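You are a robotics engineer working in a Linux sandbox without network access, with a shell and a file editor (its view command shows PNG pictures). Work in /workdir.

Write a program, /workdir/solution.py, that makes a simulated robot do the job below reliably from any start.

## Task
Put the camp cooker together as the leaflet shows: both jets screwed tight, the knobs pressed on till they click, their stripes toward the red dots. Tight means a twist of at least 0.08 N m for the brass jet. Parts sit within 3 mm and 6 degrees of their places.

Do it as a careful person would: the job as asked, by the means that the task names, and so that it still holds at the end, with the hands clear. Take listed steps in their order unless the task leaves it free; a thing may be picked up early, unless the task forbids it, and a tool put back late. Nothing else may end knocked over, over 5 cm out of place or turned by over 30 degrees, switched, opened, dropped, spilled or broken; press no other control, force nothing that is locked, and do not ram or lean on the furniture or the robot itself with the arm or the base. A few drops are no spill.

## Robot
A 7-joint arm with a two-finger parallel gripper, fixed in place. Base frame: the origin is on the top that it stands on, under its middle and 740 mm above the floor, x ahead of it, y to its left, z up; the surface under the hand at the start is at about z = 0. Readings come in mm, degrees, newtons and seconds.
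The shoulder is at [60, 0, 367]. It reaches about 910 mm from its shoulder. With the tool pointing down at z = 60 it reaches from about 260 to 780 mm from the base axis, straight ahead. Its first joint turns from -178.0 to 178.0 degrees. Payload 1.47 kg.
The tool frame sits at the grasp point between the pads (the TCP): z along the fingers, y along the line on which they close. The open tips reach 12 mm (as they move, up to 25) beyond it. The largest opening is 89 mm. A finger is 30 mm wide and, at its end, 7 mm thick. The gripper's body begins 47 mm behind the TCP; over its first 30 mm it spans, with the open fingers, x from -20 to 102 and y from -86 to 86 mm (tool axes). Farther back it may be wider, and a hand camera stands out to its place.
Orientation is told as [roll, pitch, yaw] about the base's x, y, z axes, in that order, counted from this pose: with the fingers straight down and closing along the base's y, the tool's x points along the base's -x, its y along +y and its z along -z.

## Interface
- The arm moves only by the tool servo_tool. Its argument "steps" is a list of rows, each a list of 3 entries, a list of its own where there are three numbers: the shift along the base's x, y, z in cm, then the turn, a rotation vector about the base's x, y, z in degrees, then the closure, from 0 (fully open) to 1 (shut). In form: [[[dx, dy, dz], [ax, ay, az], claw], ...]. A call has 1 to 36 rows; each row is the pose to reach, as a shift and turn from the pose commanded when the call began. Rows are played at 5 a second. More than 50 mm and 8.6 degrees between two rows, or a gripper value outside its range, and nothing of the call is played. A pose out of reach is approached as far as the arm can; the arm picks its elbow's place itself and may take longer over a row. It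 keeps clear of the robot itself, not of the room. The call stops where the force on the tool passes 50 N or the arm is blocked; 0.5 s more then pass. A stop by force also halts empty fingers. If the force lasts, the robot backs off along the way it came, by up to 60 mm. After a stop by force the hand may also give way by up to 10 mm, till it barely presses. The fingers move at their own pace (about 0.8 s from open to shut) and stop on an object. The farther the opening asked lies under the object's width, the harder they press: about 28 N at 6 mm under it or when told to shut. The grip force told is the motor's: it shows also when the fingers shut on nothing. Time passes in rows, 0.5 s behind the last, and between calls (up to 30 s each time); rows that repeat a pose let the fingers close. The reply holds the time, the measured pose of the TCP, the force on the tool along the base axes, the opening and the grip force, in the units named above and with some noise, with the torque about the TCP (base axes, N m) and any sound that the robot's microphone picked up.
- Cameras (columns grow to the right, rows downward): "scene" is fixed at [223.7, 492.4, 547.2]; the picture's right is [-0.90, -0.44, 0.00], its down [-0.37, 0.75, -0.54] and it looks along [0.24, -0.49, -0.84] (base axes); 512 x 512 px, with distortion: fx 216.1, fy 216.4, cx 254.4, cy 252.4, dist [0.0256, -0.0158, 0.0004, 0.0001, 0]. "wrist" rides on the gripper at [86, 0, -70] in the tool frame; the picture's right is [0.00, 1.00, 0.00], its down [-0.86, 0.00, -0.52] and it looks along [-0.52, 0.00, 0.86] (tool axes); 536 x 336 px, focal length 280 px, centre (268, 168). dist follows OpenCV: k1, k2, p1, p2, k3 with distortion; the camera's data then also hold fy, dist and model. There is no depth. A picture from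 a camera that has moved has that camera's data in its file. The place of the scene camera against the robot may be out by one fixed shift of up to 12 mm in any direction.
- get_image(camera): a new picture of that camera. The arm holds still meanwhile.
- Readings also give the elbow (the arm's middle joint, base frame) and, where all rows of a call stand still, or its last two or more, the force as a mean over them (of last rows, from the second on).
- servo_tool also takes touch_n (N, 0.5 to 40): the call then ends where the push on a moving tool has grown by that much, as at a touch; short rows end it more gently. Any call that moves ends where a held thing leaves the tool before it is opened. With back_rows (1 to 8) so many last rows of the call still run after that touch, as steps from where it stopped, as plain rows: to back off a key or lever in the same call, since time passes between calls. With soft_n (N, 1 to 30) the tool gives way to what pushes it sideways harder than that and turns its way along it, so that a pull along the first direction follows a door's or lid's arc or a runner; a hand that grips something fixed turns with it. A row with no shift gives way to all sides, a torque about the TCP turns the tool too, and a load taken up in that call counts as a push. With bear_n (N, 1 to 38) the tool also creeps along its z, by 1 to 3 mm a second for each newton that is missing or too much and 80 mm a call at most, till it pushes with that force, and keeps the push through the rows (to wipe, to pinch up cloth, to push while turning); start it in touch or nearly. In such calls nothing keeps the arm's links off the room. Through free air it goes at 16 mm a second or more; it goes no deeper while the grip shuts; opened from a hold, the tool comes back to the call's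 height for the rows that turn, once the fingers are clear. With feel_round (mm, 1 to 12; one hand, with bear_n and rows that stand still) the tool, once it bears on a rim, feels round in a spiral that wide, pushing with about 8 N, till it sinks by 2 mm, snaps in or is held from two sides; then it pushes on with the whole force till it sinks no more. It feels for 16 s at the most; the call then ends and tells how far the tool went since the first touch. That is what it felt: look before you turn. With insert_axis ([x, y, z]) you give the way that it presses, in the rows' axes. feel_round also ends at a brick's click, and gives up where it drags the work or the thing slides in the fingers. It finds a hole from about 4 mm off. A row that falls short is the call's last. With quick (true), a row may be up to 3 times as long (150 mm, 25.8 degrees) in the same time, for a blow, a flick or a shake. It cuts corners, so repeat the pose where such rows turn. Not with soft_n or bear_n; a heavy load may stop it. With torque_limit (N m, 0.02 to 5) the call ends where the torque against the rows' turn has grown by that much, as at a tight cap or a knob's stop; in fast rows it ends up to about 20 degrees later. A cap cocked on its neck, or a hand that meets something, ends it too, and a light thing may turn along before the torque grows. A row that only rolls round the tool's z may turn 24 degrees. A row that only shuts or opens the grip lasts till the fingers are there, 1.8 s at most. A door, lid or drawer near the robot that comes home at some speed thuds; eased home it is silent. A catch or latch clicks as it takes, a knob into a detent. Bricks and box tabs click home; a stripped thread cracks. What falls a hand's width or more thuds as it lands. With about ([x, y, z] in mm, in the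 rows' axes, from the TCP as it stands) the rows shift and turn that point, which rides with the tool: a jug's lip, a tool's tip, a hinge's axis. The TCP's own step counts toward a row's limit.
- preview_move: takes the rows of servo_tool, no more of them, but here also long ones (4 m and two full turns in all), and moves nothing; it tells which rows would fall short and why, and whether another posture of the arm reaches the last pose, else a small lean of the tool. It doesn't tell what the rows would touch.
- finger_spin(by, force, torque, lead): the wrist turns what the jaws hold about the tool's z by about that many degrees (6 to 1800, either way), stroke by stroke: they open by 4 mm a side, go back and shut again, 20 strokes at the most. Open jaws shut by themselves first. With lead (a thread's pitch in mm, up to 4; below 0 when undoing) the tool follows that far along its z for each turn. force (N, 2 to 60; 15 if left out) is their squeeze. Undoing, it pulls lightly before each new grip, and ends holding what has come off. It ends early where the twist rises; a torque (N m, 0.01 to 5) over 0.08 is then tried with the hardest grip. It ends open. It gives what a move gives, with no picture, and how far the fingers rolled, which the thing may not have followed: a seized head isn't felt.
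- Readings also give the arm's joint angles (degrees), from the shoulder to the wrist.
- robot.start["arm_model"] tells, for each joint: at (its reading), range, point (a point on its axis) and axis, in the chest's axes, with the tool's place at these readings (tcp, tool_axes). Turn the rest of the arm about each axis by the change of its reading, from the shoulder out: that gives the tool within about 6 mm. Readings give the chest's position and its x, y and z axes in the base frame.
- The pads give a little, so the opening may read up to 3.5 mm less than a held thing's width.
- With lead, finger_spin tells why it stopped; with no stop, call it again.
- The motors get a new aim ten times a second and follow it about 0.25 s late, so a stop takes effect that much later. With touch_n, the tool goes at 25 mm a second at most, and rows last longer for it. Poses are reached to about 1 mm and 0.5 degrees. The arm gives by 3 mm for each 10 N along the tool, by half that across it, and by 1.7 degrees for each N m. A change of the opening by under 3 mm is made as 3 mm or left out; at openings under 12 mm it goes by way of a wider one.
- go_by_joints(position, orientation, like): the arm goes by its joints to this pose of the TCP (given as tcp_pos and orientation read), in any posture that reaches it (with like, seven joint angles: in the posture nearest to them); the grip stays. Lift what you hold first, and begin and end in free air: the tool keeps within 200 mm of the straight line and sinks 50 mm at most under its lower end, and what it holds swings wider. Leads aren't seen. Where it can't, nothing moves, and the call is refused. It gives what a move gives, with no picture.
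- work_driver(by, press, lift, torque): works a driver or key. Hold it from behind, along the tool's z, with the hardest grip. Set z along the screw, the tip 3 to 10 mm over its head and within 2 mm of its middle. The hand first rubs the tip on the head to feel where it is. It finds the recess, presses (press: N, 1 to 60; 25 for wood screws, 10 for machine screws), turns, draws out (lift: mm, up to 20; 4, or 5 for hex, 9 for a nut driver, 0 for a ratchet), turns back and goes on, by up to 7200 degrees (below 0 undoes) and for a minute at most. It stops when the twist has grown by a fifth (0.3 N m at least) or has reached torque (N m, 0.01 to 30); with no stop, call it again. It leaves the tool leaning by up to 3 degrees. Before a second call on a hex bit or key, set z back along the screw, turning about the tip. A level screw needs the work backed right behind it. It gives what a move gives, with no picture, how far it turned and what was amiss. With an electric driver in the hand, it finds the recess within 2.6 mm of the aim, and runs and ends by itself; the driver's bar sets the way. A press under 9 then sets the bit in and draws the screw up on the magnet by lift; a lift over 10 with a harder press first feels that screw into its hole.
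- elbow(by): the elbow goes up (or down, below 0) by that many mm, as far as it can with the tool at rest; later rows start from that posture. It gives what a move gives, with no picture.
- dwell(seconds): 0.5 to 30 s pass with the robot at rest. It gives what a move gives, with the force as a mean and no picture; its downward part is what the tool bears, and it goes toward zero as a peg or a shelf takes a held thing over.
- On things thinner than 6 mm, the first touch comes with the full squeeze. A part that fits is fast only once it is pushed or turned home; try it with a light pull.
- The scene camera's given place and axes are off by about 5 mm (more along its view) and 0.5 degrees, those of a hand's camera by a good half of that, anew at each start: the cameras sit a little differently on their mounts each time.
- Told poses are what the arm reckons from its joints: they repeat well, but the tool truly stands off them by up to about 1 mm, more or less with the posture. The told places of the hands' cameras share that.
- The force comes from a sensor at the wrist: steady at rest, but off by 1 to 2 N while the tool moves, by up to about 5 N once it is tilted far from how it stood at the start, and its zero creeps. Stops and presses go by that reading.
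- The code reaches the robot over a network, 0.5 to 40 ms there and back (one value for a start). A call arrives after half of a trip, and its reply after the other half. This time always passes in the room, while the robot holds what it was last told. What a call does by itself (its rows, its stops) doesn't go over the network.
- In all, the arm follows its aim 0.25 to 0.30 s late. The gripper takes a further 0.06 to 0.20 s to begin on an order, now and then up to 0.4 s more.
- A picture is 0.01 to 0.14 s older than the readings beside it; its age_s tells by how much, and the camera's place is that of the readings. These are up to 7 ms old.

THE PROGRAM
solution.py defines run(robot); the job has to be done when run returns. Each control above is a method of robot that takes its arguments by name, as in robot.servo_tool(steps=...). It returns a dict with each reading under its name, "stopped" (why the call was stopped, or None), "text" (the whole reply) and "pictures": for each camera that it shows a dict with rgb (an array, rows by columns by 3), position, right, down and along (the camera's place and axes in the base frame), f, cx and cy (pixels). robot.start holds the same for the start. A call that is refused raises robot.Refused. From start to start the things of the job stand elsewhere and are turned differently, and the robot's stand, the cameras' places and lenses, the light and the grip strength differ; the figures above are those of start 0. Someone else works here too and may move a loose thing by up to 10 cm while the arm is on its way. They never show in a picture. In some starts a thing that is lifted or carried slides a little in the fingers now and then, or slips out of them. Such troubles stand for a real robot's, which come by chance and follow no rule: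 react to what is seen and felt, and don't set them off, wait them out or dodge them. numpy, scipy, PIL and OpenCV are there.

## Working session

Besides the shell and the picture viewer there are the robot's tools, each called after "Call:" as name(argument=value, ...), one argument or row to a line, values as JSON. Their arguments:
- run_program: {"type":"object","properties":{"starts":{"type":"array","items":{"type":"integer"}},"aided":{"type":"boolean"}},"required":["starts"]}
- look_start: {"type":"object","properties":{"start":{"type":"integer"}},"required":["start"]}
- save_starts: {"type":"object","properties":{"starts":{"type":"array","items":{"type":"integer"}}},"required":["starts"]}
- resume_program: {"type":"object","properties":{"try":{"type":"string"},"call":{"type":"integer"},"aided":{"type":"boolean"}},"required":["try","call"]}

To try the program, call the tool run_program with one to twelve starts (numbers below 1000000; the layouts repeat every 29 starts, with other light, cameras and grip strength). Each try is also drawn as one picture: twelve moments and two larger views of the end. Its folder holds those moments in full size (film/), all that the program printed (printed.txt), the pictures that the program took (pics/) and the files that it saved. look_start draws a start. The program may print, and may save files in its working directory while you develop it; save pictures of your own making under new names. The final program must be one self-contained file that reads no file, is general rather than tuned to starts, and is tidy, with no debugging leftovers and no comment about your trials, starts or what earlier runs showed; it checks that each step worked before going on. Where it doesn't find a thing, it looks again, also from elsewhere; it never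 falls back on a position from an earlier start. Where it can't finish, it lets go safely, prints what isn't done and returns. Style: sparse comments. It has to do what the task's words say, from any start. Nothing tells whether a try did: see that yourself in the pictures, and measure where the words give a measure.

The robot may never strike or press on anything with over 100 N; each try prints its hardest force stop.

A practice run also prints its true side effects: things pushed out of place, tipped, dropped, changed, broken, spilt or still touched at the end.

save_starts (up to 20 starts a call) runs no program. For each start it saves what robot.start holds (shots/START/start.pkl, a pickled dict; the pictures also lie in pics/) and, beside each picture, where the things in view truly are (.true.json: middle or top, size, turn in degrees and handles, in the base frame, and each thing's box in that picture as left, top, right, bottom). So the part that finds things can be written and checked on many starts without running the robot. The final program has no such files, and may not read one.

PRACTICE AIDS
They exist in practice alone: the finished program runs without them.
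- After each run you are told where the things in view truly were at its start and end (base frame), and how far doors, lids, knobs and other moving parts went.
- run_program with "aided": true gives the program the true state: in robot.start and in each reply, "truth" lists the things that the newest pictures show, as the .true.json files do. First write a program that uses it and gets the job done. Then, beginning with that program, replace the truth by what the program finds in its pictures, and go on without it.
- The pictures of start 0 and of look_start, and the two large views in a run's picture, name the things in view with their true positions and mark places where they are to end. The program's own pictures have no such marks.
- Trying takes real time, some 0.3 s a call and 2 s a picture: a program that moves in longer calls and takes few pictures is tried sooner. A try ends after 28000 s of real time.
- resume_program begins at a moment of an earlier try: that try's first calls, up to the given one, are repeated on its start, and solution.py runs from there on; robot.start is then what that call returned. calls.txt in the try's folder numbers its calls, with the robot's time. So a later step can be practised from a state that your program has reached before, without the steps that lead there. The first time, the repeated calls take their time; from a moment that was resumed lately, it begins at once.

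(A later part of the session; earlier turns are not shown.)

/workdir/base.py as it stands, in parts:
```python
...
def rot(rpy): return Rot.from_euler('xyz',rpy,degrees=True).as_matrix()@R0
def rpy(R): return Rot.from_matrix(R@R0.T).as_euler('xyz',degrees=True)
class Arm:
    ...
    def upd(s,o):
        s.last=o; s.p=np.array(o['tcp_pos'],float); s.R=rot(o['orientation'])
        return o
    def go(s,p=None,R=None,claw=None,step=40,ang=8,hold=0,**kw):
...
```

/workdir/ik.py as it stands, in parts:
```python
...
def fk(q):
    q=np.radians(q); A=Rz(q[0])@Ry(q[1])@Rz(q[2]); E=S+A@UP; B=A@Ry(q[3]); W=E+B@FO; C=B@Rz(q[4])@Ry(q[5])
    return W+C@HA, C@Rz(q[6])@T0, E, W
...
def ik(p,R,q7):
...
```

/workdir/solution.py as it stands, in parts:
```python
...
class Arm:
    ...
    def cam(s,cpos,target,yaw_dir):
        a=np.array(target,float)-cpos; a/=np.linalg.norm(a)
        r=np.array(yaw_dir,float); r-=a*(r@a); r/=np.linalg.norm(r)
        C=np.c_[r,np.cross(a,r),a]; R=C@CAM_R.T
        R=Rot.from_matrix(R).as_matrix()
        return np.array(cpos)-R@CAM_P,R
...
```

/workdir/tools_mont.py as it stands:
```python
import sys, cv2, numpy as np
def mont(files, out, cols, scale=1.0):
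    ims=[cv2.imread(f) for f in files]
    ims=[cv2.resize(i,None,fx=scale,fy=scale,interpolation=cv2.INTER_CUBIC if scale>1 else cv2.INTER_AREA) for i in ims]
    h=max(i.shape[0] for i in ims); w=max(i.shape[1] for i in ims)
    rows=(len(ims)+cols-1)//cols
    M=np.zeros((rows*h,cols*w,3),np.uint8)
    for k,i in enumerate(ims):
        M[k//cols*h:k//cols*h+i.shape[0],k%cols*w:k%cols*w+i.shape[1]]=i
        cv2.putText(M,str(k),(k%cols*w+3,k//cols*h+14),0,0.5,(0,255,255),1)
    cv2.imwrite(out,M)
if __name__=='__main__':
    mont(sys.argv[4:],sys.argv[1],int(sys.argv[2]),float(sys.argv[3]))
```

```bash
cd /workdir; python3 - <<'E'
from ik import *
from base import rot
np.set_printoptions(precision=0,suppress=True,linewidth=150)
def dev(a,b):
    a=np.array(a,float);b=np.array(b,float)
    P=np.array([fk(a+(b-a)*t)[0] for t in np.linspace(0,1,41)]); d=P[-1]-P[0]
    t=np.clip((P-P[0])@d/(d@d+1e-9),0,1); 
    tilt=max(np.degrees(np.arccos(-fk(a+(b-a)*t)[1][2,2])) for t in np.linspace(0,1,41))
    return np.linalg.norm(P-P[0]-t[:,None]*d,axis=1).max().round(), (min(P[0,2],P[-1,2])-P[:,2].min()).round(), P.min(0),P.max(0),round(tilt)
print(dev([0,-40,0,156,0,64,0],[-48,-13,37,168,-160,-24,150]))
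for p in ([300,0,200],[350,0,200],[350,0,250],[400,0,200],[400,0,250],[450,0,200]):
    p=np.array(p,float)
    a=[q for q in ik(p,rot([0,0,180]),0) if abs(q[2])<90 and abs(q[4])<90][0]
    for q7 in (150,165):
      for b in ik(p,rot([0,0,180]),q7):
        if fk(b)[2][2]>500: print(p,a,b,dev(a,b))
E
```

```text
(np.float64(144.0), np.float64(0.0), array([ 190., -105.,  131.]), array([442.,   8., 304.]), 48)
[300.   0. 200.] [  0. -37.   0. 172.   0.  45.   0.] [  95.   17. -106.  145. -155.  -43.  150.] (np.float64(159.0), np.float64(31.0), array([300.,  -5., 169.]), array([446.,  87., 208.]), 29)
[300.   0. 200.] [  0. -37.   0. 172.   0.  45.   0.] [ -85.  -17.   74.  145. -155.  -43.  150.] (np.float64(196.0), np.float64(4.0), array([300., -68., 196.]), array([477.,  38., 289.]), 47)
[300.   0. 200.] [  0. -37.   0. 172.   0.  45.   0.] [ 107.    8. -112.  144. -168.  -40.  165.] (np.float64(172.0), np.float64(24.0), array([300.,  -3., 176.]), array([448., 115., 221.]), 32)
[300.   0. 200.] [  0. -37.   0. 172.   0.  45.   0.] [ -73.   -8.   68.  144. -168.  -40.  165.] (np.float64(183.0), np.float64(7.0), array([300., -60., 193.]), array([471.,  61., 273.]), 44)
[350.   0. 200.] [  0. -23.   0. 163.   0.  40.   0.] [  68.   19.  -79.  135. -153.  -45.  150.] (np.float64(169.0), np.float64(14.0), array([350., -17., 186.]), array([511.,  79., 228.]), 34)
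[350.   0. 200.] [  0. -23.   0. 163.   0.  40.   0.] [-112.  -19.  101.  135. -153.  -45.  150.] (np.float64(205.0), np.float64(1.0), array([350., -53., 199.]), array([530.,  49., 305.]), 47)
[350.   0. 200.] [  0. -23.   0. 163.   0.  40.   0.] [  54.   10.  -59.  133. -167.  -42.  165.] (np.float64(186.0), np.float64(5.0), array([350., -16., 195.]), array([515., 103., 256.]), 38)
[350.   0. 200.] [  0. -23.   0. 163.   0.  40.   0.] [-126.  -10.  121.  133. -167.  -42.  165.] (np.float64(181.0), np.float64(10.0), array([350., -50., 190.]), array([519.,  68., 273.]), 43)
[350.   0. 250.] [  0. -31.   0. 158.   0.  52.   0.] [  83.   21.  -96.  132. -154.  -54.  150.] (np.float64(194.0), np.float64(28.0), array([350., -31., 222.]), array([541.,  75., 271.]), 39)
[350.   0. 250.] [  0. -31.   0. 158.   0.  52.   0.] [ -97.  -21.   84.  132. -154.  -54.  150.] (np.float64(239.0), np.float64(2.0), array([350., -70., 248.]), array([553.,  55., 383.]), 57)
[350.   0. 250.] [  0. -31.   0. 158.   0.  52.   0.] [  85.   10.  -91.  130. -167.  -51.  165.] (np.float64(208.0), np.float64(16.0), array([350., -27., 234.]), array([543., 108., 303.]), 43)
[350.   0. 250.] [  0. -31.   0. 158.   0.  52.   0.] [ -95.  -10.   89.  130. -167.  -51.  165.] (np.float64(220.0), np.float64(8.0), array([350., -64., 242.]), array([549.,  78., 351.]), 53)
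[400.   0. 200.] [  0. -12.   0. 153.   0.  39.   0.] [  50.   24.  -62.  124. -151.  -48.  150.] (np.float64(179.0), np.float64(9.0), array([400., -25., 191.]), array([571.,  74., 243.]), 38)
[400.   0. 200.] [  0. -12.   0. 153.   0.  39.   0.] [-130.  -24.  118.  124. -151.  -48.  150.] (np.float64(243.0), np.float64(0.0), array([400., -42., 200.]), array([587.,  63., 357.]), 52)
[400.   0. 200.] [  0. -12.   0. 153.   0.  39.   0.] [  32.   17.  -38.  122. -166.  -45.  165.] (np.float64(193.0), np.float64(3.0), array([400., -22., 197.]), array([572., 100., 267.]), 41)
[400.   0. 200.] [  0. -12.   0. 153.   0.  39.   0.] [-148.  -17.  142.  122. -166.  -45.  165.] (np.float64(216.0), np.float64(2.0), array([400., -37., 198.]), array([580.,  81., 320.]), 48)
[400.   0. 250.] [  0. -19.   0. 150.   0.  49.   0.] [  62.   24.  -76.  121. -151.  -56.  150.] (np.float64(205.0), np.float64(15.0), array([400., -42., 235.]), array([599.,  71., 297.]), 44)
[400.   0. 250.] [  0. -19.   0. 150.   0.  49.   0.] [-118.  -24.  104.  121. -151.  -56.  150.] (np.float64(262.0), np.float64(0.0), array([400., -60., 250.]), array([602.,  68., 421.]), 60)
[400.   0. 250.] [  0. -19.   0. 150.   0.  49.   0.] [  46.   14.  -53.  119. -166.  -53.  165.] (np.float64(220.0), np.float64(5.0), array([400., -36., 245.]), array([598., 103., 335.]), 48)
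[400.   0. 250.] [  0. -19.   0. 150.   0.  49.   0.] [-134.  -14.  127.  119. -166.  -53.  165.] (np.float64(233.0), np.float64(5.0), array([400., -54., 245.]), array([600.,  89., 375.]), 55)
[450.   0. 200.] [  0.  -3.   0. 144.   0.  39.   0.] [  40.   31.  -54.  112. -148.  -53.  150.] (np.float64(191.0), np.float64(7.0), array([450., -34., 193.]), array([632.,  71., 254.]), 41)
[450.   0. 200.] [  0.  -3.   0. 144.   0.  39.   0.] [-140.  -31.  126.  112. -148.  -53.  150.] (np.float64(308.0), np.float64(0.0), array([450., -38., 200.]), array([638.,  84., 442.]), 61)
[450.   0. 200.] [  0.  -3.   0. 144.   0.  39.   0.] [  23.   25.  -30.  110. -164.  -49.  165.] (np.float64(203.0), np.float64(3.0), array([450., -25., 197.]), array([631., 102., 276.]), 43)
[450.   0. 200.] [  0.  -3.   0. 144.   0.  39.   0.] [-157.  -25.  150.  110. -164.  -49.  165.] (np.float64(279.0), np.float64(0.0), array([450., -30., 200.]), array([636., 101., 403.]), 57)<stdin>:8: RuntimeWarning: invalid value encountered in arccos
```

```bash
cd /workdir; cat > exp1.py <<'E'
def run(robot):
    np.set_printoptions(precision=1,suppress=True,linewidth=150)
    A=Arm(robot)
    A.go([420,100,380])
    def gj(q):
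        p,R,_,_=fk(q)
        try:
            o=A.upd(robot.go_by_joints(position=list(p),orientation=list(rpy(R)),like=[float(x) for x in q])); print('gj',np.array(q),o['t'],o['joint angles'],o['tcp_pos'],o['stopped']); return True
        except robot.Refused as e: print('refused',np.array(q),e)
    hub=np.array([340,0,250.])
    a=[q for q in ik(hub,rot([0,0,180]),0) if abs(q[2])<90 and abs(q[4])<90][0]
    hub2=np.array([240,0,210.])
    b=[q for q in ik(hub2,rot([0,0,180]),155) if abs(q[2])<90 and fk(q)[2][2]>500][0]
    gj(a)
    if not gj(b):
        from scipy.optimize import least_squares
        for t in (1/3,2/3,1):
            q=a+(b-a)*t; P=hub+(hub2-hub)*t
            def f(x):
                w=q.copy(); w[[0,1,3]]=x; return fk(w)[0]-P
            q[[0,1,3]]=least_squares(f,q[[0,1,3]]).x
            gj(q)
    def prev(p,R=None):
        d=np.array(p)-A.p; w=np.zeros(3) if R is None else Rot.from_matrix(R@A.R.T).as_rotvec(degrees=True)
        o=robot.preview_move(steps=[[list(d/10),list(w),0.7]])
        print(p,None if R is None else rpy(R),o['text'])
    A.go(claw=.7,hold=3)
    for p in ([190,0,200],[190,0,90],[180,0,90],[175,0,90],[170,0,90],[177,43,90],[177,-77,90],[183,-18,90],[211,-39,25],[190,-71,25],[163,-133,25],[61,-190,40],[400,0,90],[550,0,90],[650,0,90]): prev(p)
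    for y in (90,120,150,210,240,270): prev([185,0,90],rot([0,0,y])); prev([190,-71,25],rot([0,0,y]))
    for p in ([200,0,200],[185,0,150],[180,0,120],[177,43,120],[177,-77,120],[190,-71,60],[190,-71,200],[300,-71,200],[400,-71,200],[500,-71,200],[300,-71,200]):
        o=A.go(p,rot([0,0,180]),hold=1); print(p,o['tcp_pos'],o['orientation'],o['joint angles'],o['stopped'])
    gj(a)
E
cat base.py ik.py exp1.py > solution.py
```

```text
(no output)
```

Call:
run_program(
  starts=[17],
)

```text
start 17: the program ran to its end; ended at 28 s after 43 calls; force stops 0; side effects: none; picture: runs/007_start17/film.png
truly, at the start (base frame, mm): cooker case middle [370.0, 92.0, 39.0], turned -83.0 degrees; drip dish middle [-16.0, 459.0, 7.0], turned 116.0 degrees; large burner ring middle [280.0, -230.0, 17.0], turned 5.0 degrees; large burner cap middle [147.0, -298.0, 8.0], turned -85.0 degrees; pan support middle [159.0, 262.0, 31.0], turned 73.0 degrees; drip dish middle [410.0, -167.0, 7.0], turned -88.0 degrees; small burner ring middle [537.0, -189.0, 17.0], turned 83.0 degrees; small burner cap middle [180.0, -201.0, 8.0], turned -43.0 degrees; pan support middle [450.0, -290.0, 31.0], turned -90.0 degrees; wind shield middle [383.0, 436.0, 49.0], turned -110.0 degrees; wind shield middle [423.0, 421.0, 49.0], turned -110.0 degrees; wind shield middle [462.0, 407.0, 49.0], turned -110.0 degrees; wind shield middle [502.0, 393.0, 49.0], turned -110.0 degrees; gas knob middle [190.0, -71.0, 13.0], turned -35.0 degrees; brass jet middle [536.0, -302.0, 7.0], turned 17.0 degrees; gas knob middle [269.0, -379.0, 13.0], turned -25.0 degrees
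truly, at the end (base frame, mm): cooker case middle [370.0, 92.0, 39.0], turned -83.0 degrees; drip dish middle [-16.0, 459.0, 7.0], turned 116.0 degrees; large burner ring middle [280.0, -230.0, 17.0], turned 5.0 degrees; large burner cap middle [147.0, -298.0, 8.0], turned -85.0 degrees; pan support middle [159.0, 262.0, 31.0], turned 73.0 degrees; drip dish middle [410.0, -167.0, 7.0], turned -88.0 degrees; small burner ring middle [537.0, -189.0, 17.0], turned 83.0 degrees; small burner cap middle [180.0, -201.0, 8.0], turned -43.0 degrees; pan support middle [450.0, -290.0, 31.0], turned -90.0 degrees; wind shield middle [383.0, 436.0, 49.0], turned -110.0 degrees; wind shield middle [423.0, 421.0, 49.0], turned -110.0 degrees; wind shield middle [462.0, 407.0, 49.0], turned -110.0 degrees; wind shield middle [502.0, 393.0, 49.0], turned -110.0 degrees; brass jet middle [163.0, -133.0, 7.0], turned -56.0 degrees; gas knob middle [190.0, -71.0, 13.0], turned -35.0 degrees; brass jet middle [536.0, -302.0, 7.0], turned 17.0 degrees
r); short by 101.0 mm and 15.0 degrees; another posture of the arm reaches the last pose)
[185, 0, 90] [   0.    0. -120.] would fall short: row 1 (row 1: the arm would meet the robot's body; short by 14.0 mm and 6.0 degrees; no clear posture reaches the last pose from here; it does with the tool turned by [-4.0, 14.0, 0.0] degrees about the base axes)
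[190, -71, 25] [   0.    0. -120.] would fall short: row 1 (row 1: joint 5 at its end (1 is at the shoulder); short by 100.0 mm and 30.0 degrees; no clear posture reaches the last pose from here; it does with the tool turned by [7.0, 13.0, 0.0] degrees about the base axes)
[185, 0, 90] [  0.   0. -90.] would fall short: row 1 (row 1: the arm would meet the robot's body; short by 31.0 mm and 21.0 degrees; no clear posture reaches the last pose from here; it does with the tool turned by [0.0, 30.0, 0.0] degrees about the base axes)
[190, -71, 25] [  0.   0. -90.] would fall short: row 1 (row 1: the arm would meet the robot's body; short by 102.0 mm and 45.0 degrees; no clear posture reaches the last pose from here; it does with the tool turned by [0.0, 15.0, 0.0] degrees about the base axes)
[200, 0, 200] [200.5, -0.0, 199.9] [0.0, 0.1, -179.7] [-51.2, -31.2, 35.0, 164.3, -155.0, -44.8, 141.1] None
[185, 0, 150] [186.8, 0.2, 157.7] [-0.2, -0.2, 179.8] [-45.2, -21.9, 32.4, 168.4, -158.1, -32.5, 146.6] None
[180, 0, 120] [186.6, 0.3, 157.3] [-0.1, -0.1, 179.8] [-45.2, -22.0, 32.3, 168.5, -157.9, -32.4, 146.5] None
[177, 43, 120] [186.7, 0.3, 157.3] [-0.1, -0.1, 179.8] [-45.2, -22.0, 32.4, 168.5, -157.9, -32.4, 146.5] None
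[177, -77, 120] [185.5, -12.6, 151.2] [-0.1, -0.1, 179.8] [-47.5, -19.4, 30.2, 168.5, -160.3, -29.9, 144.2] None
[190, -71, 60] [185.2, -12.6, 150.9] [-0.1, -0.1, 179.8] [-47.5, -19.4, 30.3, 168.6, -160.3, -29.9, 144.3] None
[190, -71, 200] [190.3, -71.3, 200.3] [-0.1, 0.0, -179.7] [-53.8, -22.3, 18.4, 161.1, -169.3, -40.8, 134.9] None
[300, -71, 200] [299.5, -70.5, 200.2] [0.4, -0.2, 179.9] [-89.7, -3.3, 71.7, 141.3, -175.7, -39.9, 158.8] None
[400, -71, 200] [400.7, -71.8, 199.4] [0.0, 0.1, 179.9] [-141.0, -27.3, 115.5, 122.5, -147.1, -49.9, 134.7] None
[500, -71, 200] [499.6, -70.4, 200.1] [-0.1, 0.0, 179.9] [-152.8, -43.7, 123.7, 97.7, -139.0, -61.5, 137.5] None
[300, -71, 200] [299.5, -70.8, 199.9] [-0.1, 0.2, 179.9] [-107.1, -17.4, 79.5, 143.1, -154.3, -43.0, 132.7] None
gj [  0.  -33.1   0.  160.1   0.   53.    0. ] 27.8 [-0.5, -33.2, 0.5, 160.3, 0.4, 52.8, 0.0] [339.9, 0.2, 249.4] None
```

```bash
cd /workdir; cat $(ls -d runs/* | tail -1)/printed.txt | cut -c1-260 | head -28
```

```text
gj [  0.  -33.1   0.  160.1   0.   53.    0. ] 4.7 [0.2, -33.3, -0.2, 160.3, -0.3, 52.8, 0.2] [340.0, -0.4, 249.6] None
gj [ -46.2  -20.9   36.2  155.3 -162.1  -43.2  155. ] 8.7 [-49.0, -22.2, 37.9, 155.7, -160.3, -43.7, 152.5] [238.8, -0.2, 210.3] None
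[190, 0, 200] None every row is in reach
[190, 0, 90] None would fall short: row 1 (row 1: the arm would meet the robot's body; short by 31.0 mm and 0.0 degrees; another posture of the arm reaches the last pose)
[180, 0, 90] None would fall short: row 1 (row 1: the arm would meet the robot's body; short by 22.0 mm and 0.0 degrees; no clear posture reaches the last pose from here; it does with the tool turned by [-11.0, 11.0, 0.0] degrees about the base axes)
[175, 0, 90] None would fall short: row 1 (row 1: the arm would meet the robot's body; short by 43.0 mm and 0.0 degrees; no clear posture reaches the last pose from here; it does with the tool turned by [-11.0, 11.0, 0.0] degrees about the base axes)
[170, 0, 90] None would fall short: row 1 (row 1: the arm would meet the robot's body; short by 46.0 mm and 0.0 degrees; no clear posture reaches the last pose from here; it does with the tool turned by [-11.0, 11.0, 0.0] degrees about the base axes)
[177, 43, 90] None would fall short: row 1 (row 1: the arm would meet the robot's body; short by 31.0 mm and 0.0 degrees; no clear posture reaches the last pose from here; it does with the tool turned by [-15.0, 0.0, 0.0] degrees about the base axes)
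[177, -77, 90] None would fall short: row 1 (row 1: the arm would meet the robot's body; short by 22.0 mm and 0.0 degrees; another posture of the arm reaches the last pose)
[183, -18, 90] None would fall short: row 1 (row 1: the arm would meet the robot's body; short by 21.0 mm and 0.0 degrees; no clear posture reaches the last pose from here; it does with the tool turned by [15.0, 0.0, 0.0] degrees about the base axes)
[211, -39, 25] None would fall short: row 1 (row 1: the arm would meet the robot's body; short by 102.0 mm and 0.0 degrees; another posture of the arm reaches the last pose)
[190, -71, 25] None would fall short: row 1 (row 1: joint 5 at its end (1 is at the shoulder); short by 101.0 mm and 0.0 degrees; another posture of the arm reaches the last pose)
[163, -133, 25] None would fall short: row 1 (row 1: joint 5 at its end (1 is at the shoulder); short by 118.0 mm and 0.0 degrees; no clear posture reaches the last pose from here; it does with the tool turned by [15.0, 0.0, 0.0] degrees about the base axes)
[61, -190, 40] None would fall short: row 1 (row 1: the arm would meet the robot's body; short by 161.0 mm and 0.0 degrees; no clear posture reaches the last pose from here; it does with the tool turned by [15.0, 0.0, 0.0] degrees about the base axes)
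[400, 0, 90] None every row is in reach
[550, 0, 90] None every row is in reach
[650, 0, 90] None would fall short: row 1 (row 1: the arm is stretched; short by 14.0 mm and 1.0 degrees; another posture of the arm reaches the last pose)
[185, 0, 90] [ 0.  0. 90.] would fall short: row 1 (row 1: the arm would meet the robot's body; short by 80.0 mm and 54.0 degrees; no clear posture reaches the last pose from here; it does with the tool turned by [-21.0, 21.0, 0.0] degrees about the base axes)
[190, -71, 25] [ 0.  0. 90.] would fall short: row 1 (row 1: the arm would meet the robot's body; short by 123.0 mm and 54.0 degrees; no clear posture reaches the last pose from here; it does with the tool turned by [0.0, 15.0, 0.0] degrees about the base axes
[185, 0, 90] [  0.   0. 120.] would fall short: row 1 (row 1: the arm would meet the robot's body; short by 68.0 mm and 31.0 degrees; no clear posture reaches the last pose from here; it does with the tool turned by [4.0, 15.0, 0.0] degrees about the base axes
[190, -71, 25] [  0.   0. 120.] would fall short: row 1 (row 1: the arm would meet the robot's body; short by 116.0 mm and 34.0 degrees; no clear posture reaches the last pose from here; it does with the tool turned by [-8.0, 13.0, 0.0] degrees about the base 
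[185, 0, 90] [  0.   0. 150.] would fall short: row 1 (row 1: the arm would meet the robot's body; short by 54.0 mm and 12.0 degrees; no clear posture reaches the last pose from here; it does with the tool turned by [-13.0, 7.0, 0.0] degrees about the base axe
[190, -71, 25] [  0.   0. 150.] would fall short: row 1 (row 1: joint 5, 7 at its end (1 is at the shoulder); short by 101.0 mm and 15.0 degrees; another posture of the arm reaches the last pose)
[185, 0, 90] [   0.    0. -150.] would fall short: row 1 (row 1: the arm would meet the robot's body; short by 22.0 mm and 5.0 degrees; no clear posture reaches the last pose from here; it does with the tool turned by [13.0, 8.0, 0.0] degrees about the base ax
[190, -71, 25] [   0.    0. -150.] would fall short: row 1 (row 1: joint 5 at its end (1 is at the shoulder); short by 101.0 mm and 15.0 degrees; another posture of the arm reaches the last pose)
[185, 0, 90] [   0.    0. -120.] would fall short: row 1 (row 1: the arm would meet the robot's body; short by 14.0 mm and 6.0 degrees; no clear posture reaches the last pose from here; it does with the tool turned by [-4.0, 14.0, 0.0] degrees about the base a
[190, -71, 25] [   0.    0. -120.] would fall short: row 1 (row 1: joint 5 at its end (1 is at the shoulder); short by 100.0 mm and 30.0 degrees; no clear posture reaches the last pose from here; it does with the tool turned by [7.0, 13.0, 0.0] degrees about t
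[185, 0, 90] [  0.   0. -90.] would fall short: row 1 (row 1: the arm would meet the robot's body; short by 31.0 mm and 21.0 degrees; no clear posture reaches the last pose from here; it does with the tool turned by [0.0, 30.0, 0.0] degrees about the base axes
```

```bash
cd /workdir; mkdir -p src; cat > src/a_arm.py <<'E'
"""Assemble the camp cooker with the hand's camera and the wrist's force sensor.

Lengths are in mm and angles in degrees. A tool pose is a point, a heading (the side
that the hand's camera stands out to) and a lean about the closing line, toward the camera.
"""
from collections import namedtuple

import cv2
import numpy as np
from scipy.optimize import least_squares
from scipy.spatial.transform import Rotation

UP = np.array([0.0, 0.0, 1.0])
SHOULDER = np.array([60.0, 0.0, 367.0])
Pose = namedtuple('Pose', 'p heading lean')


class Trouble(Exception):
    """A step did not work."""


def wrap(angle, period=360.0):
    return (angle + period / 2) % period - period / 2


def turn(axis, angle):
    return Rotation.from_euler(axis, angle, degrees=True).as_matrix()


def unit(angle):
    return np.array([np.cos(np.radians(angle)), np.sin(np.radians(angle)), 0.0])


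def axes(heading, lean):
    return turn('z', heading) @ turn('y', lean) @ np.diag([1.0, -1.0, -1.0])


def polar(p):
    x, y = p[0] - SHOULDER[0], p[1]
    return np.hypot(x, y), np.degrees(np.arctan2(y, x))


def from_polar(radius, bearing, z):
    return SHOULDER * [1, 1, 0] + radius * unit(bearing) + z * UP


def twist(pose):
    """The roll of the last joint that a pose needs, roughly."""
    return wrap(pose.heading - polar(pose.p)[1])


def raised(pose, dz):
    return pose._replace(p=pose.p + dz * UP)


def wrist_point(pose):
    """Where the sixth joint stands when the elbow is upright."""
    z = axes(pose.heading, pose.lean)[:, 2]
    top = pose.p - 247 * z
    out = unit(polar(top)[1])
    out = out - z * (out @ z)
    return top - 76 * out / np.linalg.norm(out)


def reachable(pose):
    wrist = wrist_point(pose)
    return polar(wrist)[0] > 146 and np.linalg.norm(wrist - SHOULDER) < 640 and abs(twist(pose)) < 152


def swing(a, b):
    """Poses from a to b round the robot, never rolling past the last joint's stop."""
    ends = np.array([[*polar(q.p), q.p[2], twist(q), q.lean] for q in (a, b)])
    dr, db, dz, dt, dl = np.abs(ends[1] - ends[0])
    way = np.linalg.norm([dr, np.radians(db) * ends[:, 0].max(), dz])
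    n = int(max(way / 36, (abs(ends[1, 1] + ends[1, 3] - ends[0, 1] - ends[0, 3]) + dl) / 7.5, dt / 12)) + 1
    poses = []
    for radius, bearing, z, roll, lean in np.linspace(ends[0], ends[1], n + 1)[1:-1]:
        pose = Pose(from_polar(radius, bearing, z), bearing + roll, lean)
        lack = max(0.0, 148 - polar(wrist_point(pose))[0])
        poses.append(pose._replace(p=pose.p + lack * unit(bearing)))
    return poses + [b]


def straight(a, b, step):
    dh, dl = wrap(b.heading - a.heading), b.lean - a.lean
    n = int(max(np.linalg.norm(b.p - a.p) / step, np.hypot(dh, dl) / 7.5)) + 1
    return [Pose(a.p + (b.p - a.p) * t, a.heading + dh * t, a.lean + dl * t) for t in np.arange(1, n + 1) / n]


class Arm:
    """Plays absolute poses, keeping track of the pose that is commanded."""

    def __init__(self, robot):
        self.robot = robot
        self.claw = 0.0
        self.read(robot.start)
        self.resync()

    def read(self, reply):
        self.reply = reply
        self.p = np.array(reply['tcp_pos'], float)
        self.R = turn('xyz', reply['orientation']) @ np.diag([-1.0, 1.0, -1.0])
        self.width = reply['width']
        self.force = np.array(reply.get('mean force', reply['wrist_force']), float)
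        return reply

    def resync(self):
        self.aim_p, self.aim_R = self.p.copy(), self.R.copy()

    @property
    def pose(self):
        x, y, _ = self.aim_R.T
        return Pose(self.aim_p.copy(), np.degrees(np.arctan2(y[0], -y[1])), -np.degrees(np.arcsin(x[2])))

    def play(self, poses, **options):
        """Returns why the arm stopped, or None."""
        poses = list(poses)
        while poses:
            rows, last = [], None
            while poses and len(rows) < 36:
                R = axes(poses[0].heading, poses[0].lean)
                spin = Rotation.from_matrix(R @ self.aim_R.T).as_rotvec(degrees=True)
                if rows and np.linalg.norm(spin) > 165:
                    break
                last = poses.pop(0).p, R
                rows.append([((last[0] - self.aim_p) / 10).tolist(), spin.tolist(), self.claw])
            reply = self.read(self.robot.servo_tool(steps=rows, **options))
            self.aim_p, self.aim_R = last[0].copy(), last[1]
            if reply['stopped'] or np.linalg.norm(self.p - self.aim_p) > 12:
                self.resync()
                return reply['stopped'] or 'fell short'
        return None

    def line(self, goal, step=25.0, settle=0, **options):
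        return self.play(straight(self.pose, goal, step) + [goal] * settle, **options)

    def jaws(self, opening):
        self.claw = float(np.clip(1 - opening / 89.0, 0, 1))
        self.play([self.pose])
        return self.width
E
cat > exp1.py <<'E'
def run(robot):
    A=Arm(robot)
    tr=robot.start['truth']; c=[t for t in tr if t['name']=='cooker case'][0]
    A.line(raised(A.pose,max(0,370-A.p[2])),40)
    home=Pose(from_polar(430,polar(A.p)[1],380),polar(A.p)[1],0)
    o=A.read(robot.go_by_joints(position=home.p.tolist(),orientation=[0,0,wrap(home.heading+180)],like=[home.heading,-15,0,125,0,70,0])); A.resync()
    print(o['joint angles'])
    def go(q):
        s=A.play(swing(A.pose,q)+[q]); print(np.round(q.p),round(q.heading),q.lean,s,A.reply['t'],A.reply['joint angles'],np.round(A.p-q.p,1)); robot.get_image(camera='wrist')
    for b in (-80,-40,0,40,80):
        go(Pose(from_polar(440,b,370),b,-22))
    C=np.array(c['centre'],float); C[2]=55; b=polar(C)[1]
    for dh,lean,h in ((0,-20,190),(100,-10,170),(-100,-10,170),(0,10,130)):
        R=axes(b+dh,lean); cam=R@[86,0,-70]; al=R@[-.517,0,.856]; al=al+R@[.856,0,.517]*.15
        p=C-al*(h+cam[2])/-al[2]-cam
        q=Pose(p,b+dh,lean)
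        while not reachable(q): q=q._replace(p=q.p+5*unit(b))
        go(q)
E
cat src/a_arm.py exp1.py > solution.py
```

```text
(no output)
```

Call:
run_program(
  starts=[0,7],
  aided=true,
)

```text
start 0: the program ran to its end; ended at 36 s after 21 calls; force stops 0; side effects: none; picture: runs/008_start0/film.png
truly, at the start (base frame, mm): cooker case middle [272.0, 111.0, 39.0], turned -98.0 degrees; drip dish middle [69.0, 416.0, 7.0], turned -103.0 degrees; large burner ring middle [509.0, -414.0, 17.0], turned 88.0 degrees; large burner cap middle [179.0, -181.0, 8.0], turned -58.0 degrees; pan support middle [220.0, 365.0, 31.0], turned -90.0 degrees; drip dish middle [446.0, -167.0, 7.0], turned -93.0 degrees; small burner ring middle [342.0, -170.0, 17.0], turned -148.0 degrees; small burner cap middle [138.0, -302.0, 8.0], turned -93.0 degrees; pan support middle [463.0, -285.0, 31.0], turned 87.0 degrees; wind shield middle [400.0, 400.0, 49.0], turned -80.0 degrees; wind shield middle [441.0, 407.0, 49.0], turned -80.0 degrees; wind shield middle [483.0, 414.0, 49.0], turned -80.0 degrees; wind shield middle [524.0, 421.0, 49.0], turned -80.0 degrees; brass jet middle [241.0, -250.0, 7.0], turned 92.0 degrees; gas knob middle [264.0, -158.0, 13.0], turned -134.0 degrees; brass jet middle [271.0, -424.0, 7.0], turned -59.0 degrees
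truly, at the end (base frame, mm): cooker case middle [272.0, 111.0, 39.0], turned -98.0 degrees; drip dish middle [69.0, 416.0, 7.0], turned -103.0 degrees; large burner cap middle [179.0, -181.0, 8.0], turned -58.0 degrees; pan support middle [220.0, 365.0, 31.0], turned -90.0 degrees; drip dish middle [446.0, -167.0, 7.0], turned -93.0 degrees; small burner ring middle [342.0, -170.0, 17.0], turned -148.0 degrees; small burner cap middle [138.0, -302.0, 8.0], turned -93.0 degrees; pan support middle [463.0, -285.0, 31.0], turned 87.0 degrees; wind shield middle [400.0, 400.0, 49.0], turned -80.0 degrees; wind shield middle [441.0, 407.0, 49.0], turned -80.0 degrees; wind shield middle [483.0, 414.0, 49.0], turned -80.0 degrees; wind shield middle [524.0, 421.0, 49.0], turned -80.0 degrees; brass jet middle [241.0, -250.0, 7.0], turned 92.0 degrees; gas knob middle [264.0, -158.0, 13.0], turned -134.0 degrees; gas knob middle [448.0, 61.0, 13.0], turned 176.0 degrees; cooker leaflet middle [655.0, 72.0, 133.0], turned -85.0 degrees
[-34.7, -9.3, -4.1, 118.2, -0.6, 71.0, 0.6]
[ 136. -433.  370.] -80 -22 None 7.3 [-59.6, -23.6, -18.9, 139.2, -12.0, 41.9, 9.1] [-0.4  0.   0.7]
[ 397. -283.  370.] -40 -22 None 9.9 [-35.4, -22.3, -4.1, 139.4, -3.2, 41.0, 2.6] [0.5 0.2 0.1]
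[500.   0. 370.] 0 -22 None 12.6 [-12.9, -22.9, 12.1, 139.4, 7.3, 41.2, -5.6] [-0.5  0.9  0.4]
[397. 283. 370.] 40 -22 None 15.2 [10.3, -25.4, 27.4, 139.1, 18.2, 42.6, -13.5] [-0.1 -0.   0.5]
[136. 433. 370.] 80 -22 None 17.8 [36.7, -29.3, 39.1, 138.5, 28.2, 45.2, -21.0] [-0.2 -0.2  0. ]
[331. 142. 245.] 28 -20 None 21.3 [12.4, -44.2, 21.2, 172.8, 26.4, 31.5, -17.5] [ 0.1 -0.6  0.7]
[282.  98. 225.] 128 -10 None 25.1 [27.4, -37.6, -11.8, 166.6, 2.8, 53.6, -111.3] [-0.  -0.1  0.6]
[267. 126. 225.] -72 -10 None 32.0 [-2.7, -48.5, 45.4, 165.3, 26.5, 58.5, 87.6] [-0.   0.3  0.3]
[290. 121. 185.] 28 10 None 36.2 [10.0, -19.7, 18.6, 160.1, 8.1, 49.2, -6.8] [ 0.4 -0.3  0.9]

start 7: the program ran to its end; ended at 37 s after 21 calls; force stops 0; side effects: none; picture: runs/008_start7/film.png
truly, at the start (base frame, mm): cooker case middle [295.0, 206.0, 39.0], turned 92.0 degrees; drip dish middle [123.0, 615.0, 7.0], turned -114.0 degrees; large burner ring middle [425.0, -232.0, 17.0], turned 164.0 degrees; large burner cap middle [159.0, -140.0, 8.0], turned 10.0 degrees; pan support middle [75.0, 337.0, 31.0], turned 122.0 degrees; drip dish middle [477.0, -88.0, 7.0], turned 84.0 degrees; small burner ring middle [295.0, -46.0, 17.0], turned 114.0 degrees; small burner cap middle [376.0, -77.0, 8.0], turned 41.0 degrees; pan support middle [537.0, -253.0, 31.0], turned 178.0 degrees; wind shield middle [242.0, 502.0, 49.0], turned -80.0 degrees; wind shield middle [284.0, 509.0, 49.0], turned -80.0 degrees; wind shield middle [325.0, 517.0, 49.0], turned -80.0 degrees; wind shield middle [366.0, 524.0, 49.0], turned -80.0 degrees; gas knob middle [232.0, -202.0, 13.0], turned -59.0 degrees; gas knob middle [215.0, -49.0, 13.0], turned 84.0 degrees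; cooker leaflet middle [582.0, 223.0, 133.0], turned -93.0 degrees
truly, at the end (base frame, mm): cooker case middle [295.0, 206.0, 39.0], turned 92.0 degrees; drip dish middle [123.0, 615.0, 7.0], turned -114.0 degrees; large burner ring middle [425.0, -232.0, 17.0], turned 164.0 degrees; large burner cap middle [159.0, -140.0, 8.0], turned 10.0 degrees; pan support middle [75.0, 337.0, 31.0], turned 122.0 degrees; drip dish middle [477.0, -88.0, 7.0], turned 84.0 degrees; small burner ring middle [295.0, -46.0, 17.0], turned 114.0 degrees; small burner cap middle [376.0, -77.0, 8.0], turned 41.0 degrees; pan support middle [537.0, -253.0, 31.0], turned 178.0 degrees; wind shield middle [242.0, 502.0, 49.0], turned -80.0 degrees; wind shield middle [284.0, 509.0, 49.0], turned -80.0 degrees; wind shield middle [325.0, 517.0, 49.0], turned -80.0 degrees; wind shield middle [366.0, 524.0, 49.0], turned -80.0 degrees; brass jet middle [326.0, -235.0, 7.0], turned -130.0 degrees; gas knob middle [232.0, -202.0, 13.0], turned -59.0 degrees; gas knob middle [215.0, -49.0, 13.0], turned 84.0 degrees
[-5.1, -9.3, -0.8, 118.3, -0.2, 71.0, 0.2]
[ 136. -433.  370.] -80 -22 None 8.3 [-46.4, -26.1, -30.8, 138.8, -20.5, 43.4, 15.3] [-0.   0.3  0. ]
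[ 397. -283.  370.] -40 -22 None 11.0 [-22.6, -23.1, -16.0, 139.1, -10.3, 41.9, 7.7] [0.5 0.8 0.2]
[500.   0. 370.] 0 -22 None 13.6 [0.7, -22.3, -0.7, 139.4, -0.2, 41.0, 0.1] [0.  0.1 0.4]
[397. 283. 370.] 40 -22 None 16.2 [24.0, -23.0, 14.8, 139.1, 9.3, 41.6, -7.3] [0.3 0.5 0.5]
[136. 433. 370.] 80 -22 None 18.8 [47.9, -25.5, 29.4, 138.6, 19.4, 43.4, -14.8] [0.5 0.1 0. ]
[288. 200. 245.] 41 -20 None 21.6 [30.7, -43.8, 15.1, 173.5, 19.1, 30.5, -12.5] [0.1 0.3 0.3]
[307. 196. 225.] 141 -10 None 25.5 [51.4, -19.6, -18.7, 153.8, 4.4, 48.1, -110.7] [ 0.5 -0.1 -0.1]
[287. 220. 225.] -59 -10 None 32.2 [2.2, -27.7, 48.5, 153.7, 14.0, 49.2, 95.8] [-0.  -0.   0.2]
[311. 220. 185.] 41 10 None 36.5 [15.7, -4.8, 25.5, 146.3, 2.9, 48.2, -2.6] [ 0.6 -0.  -0.3]
```

```bash
cd /workdir; ls runs; P=$(ls -d runs/* | tail -2 | head -1)/pics;  python3 tools_mont.py v/a.png 3 1.15 $(ls $P/*wrist.png | tail -9)
```

```text
002_start1
003_start1
004_start1
005_start17
006_start17
007_start17
008_start0
008_start7
```

View /workdir/v/a.png

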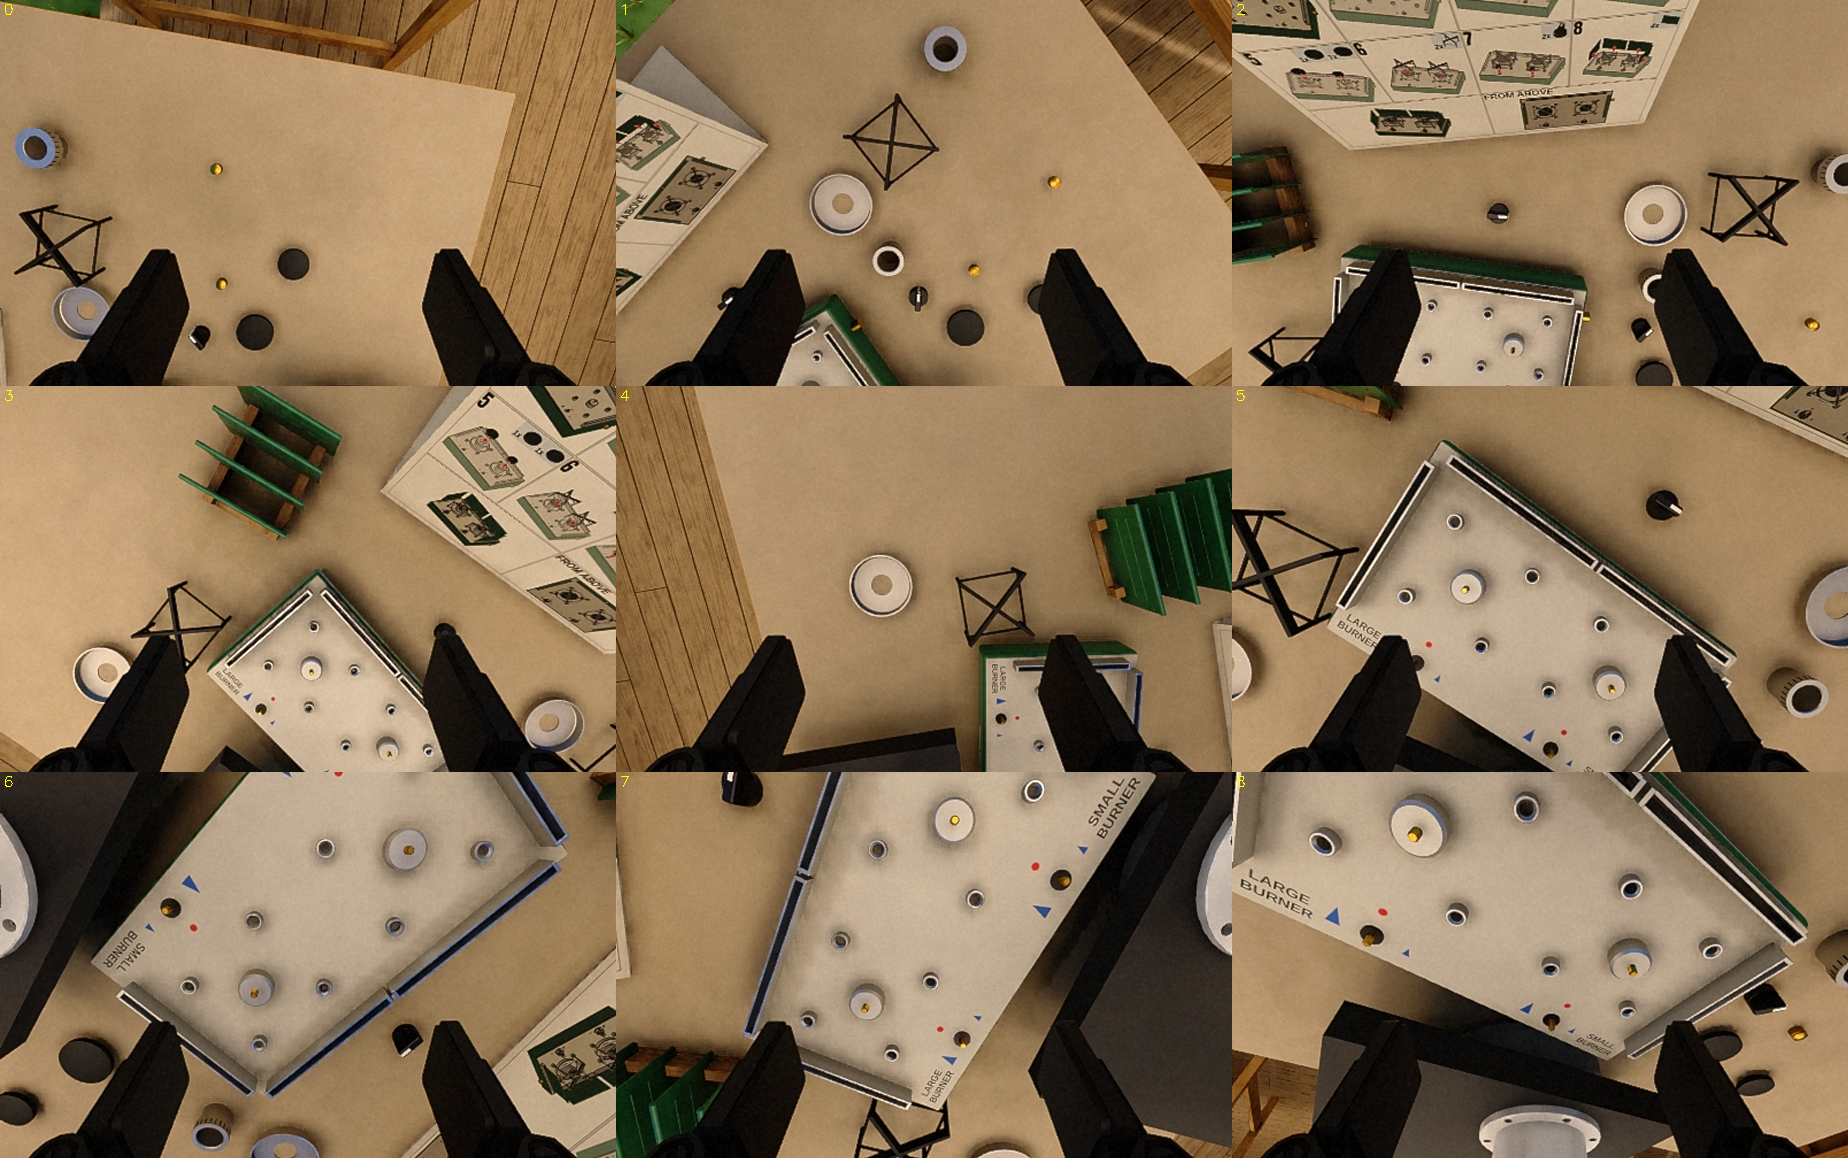

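```bash
cd /workdir; cat > exp1.py <<'E'
import json
def run(robot):
    A=Arm(robot)
    tr=robot.start['truth']; c=[t for t in tr if t['name']=='cooker case'][0]
    log=[]
    A.line(raised(A.pose,max(0,370-A.p[2])),40)
    home=Pose(from_polar(430,polar(A.p)[1],380),polar(A.p)[1],0)
    o=A.read(robot.go_by_joints(position=home.p.tolist(),orientation=[0,0,wrap(home.heading+180)],like=[home.heading,-15,0,125,0,70,0])); A.resync()
    def go(q):
        s=A.play(swing(A.pose,q)+[q])
        if s: print(s,q)
        o=robot.get_image(camera='wrist'); log.append({k:v for k,v in o.items() if k!='pictures'})
    for b in (-76,-38,0,38,76):
        go(Pose(from_polar(470,b,370),b,-28))
    for b in (70,35,0,-35,-70):
        go(Pose(from_polar(390,b,330),b,-5))
    C=np.array(c['centre'],float); C[2]=55; b=polar(C)[1]
    for dh,lean,h in ((-100,-10,170),(0,10,130),(0,-20,190),(100,-10,170)):
        R=axes(b+dh,lean); cam=R@[86,0,-70]; al=R@[-.517,0,.856]; al=al+R@[.856,0,.517]*.15
        p=C-al*(h+cam[2])/-al[2]-cam
        q=Pose(p,b+dh,lean)
        while not reachable(q): q=q._replace(p=q.p+5*unit(b))
        go(q)
    json.dump(log,open('log.json','w'))
E
cat src/a_arm.py exp1.py > solution.py
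```

```text
(no output)
```

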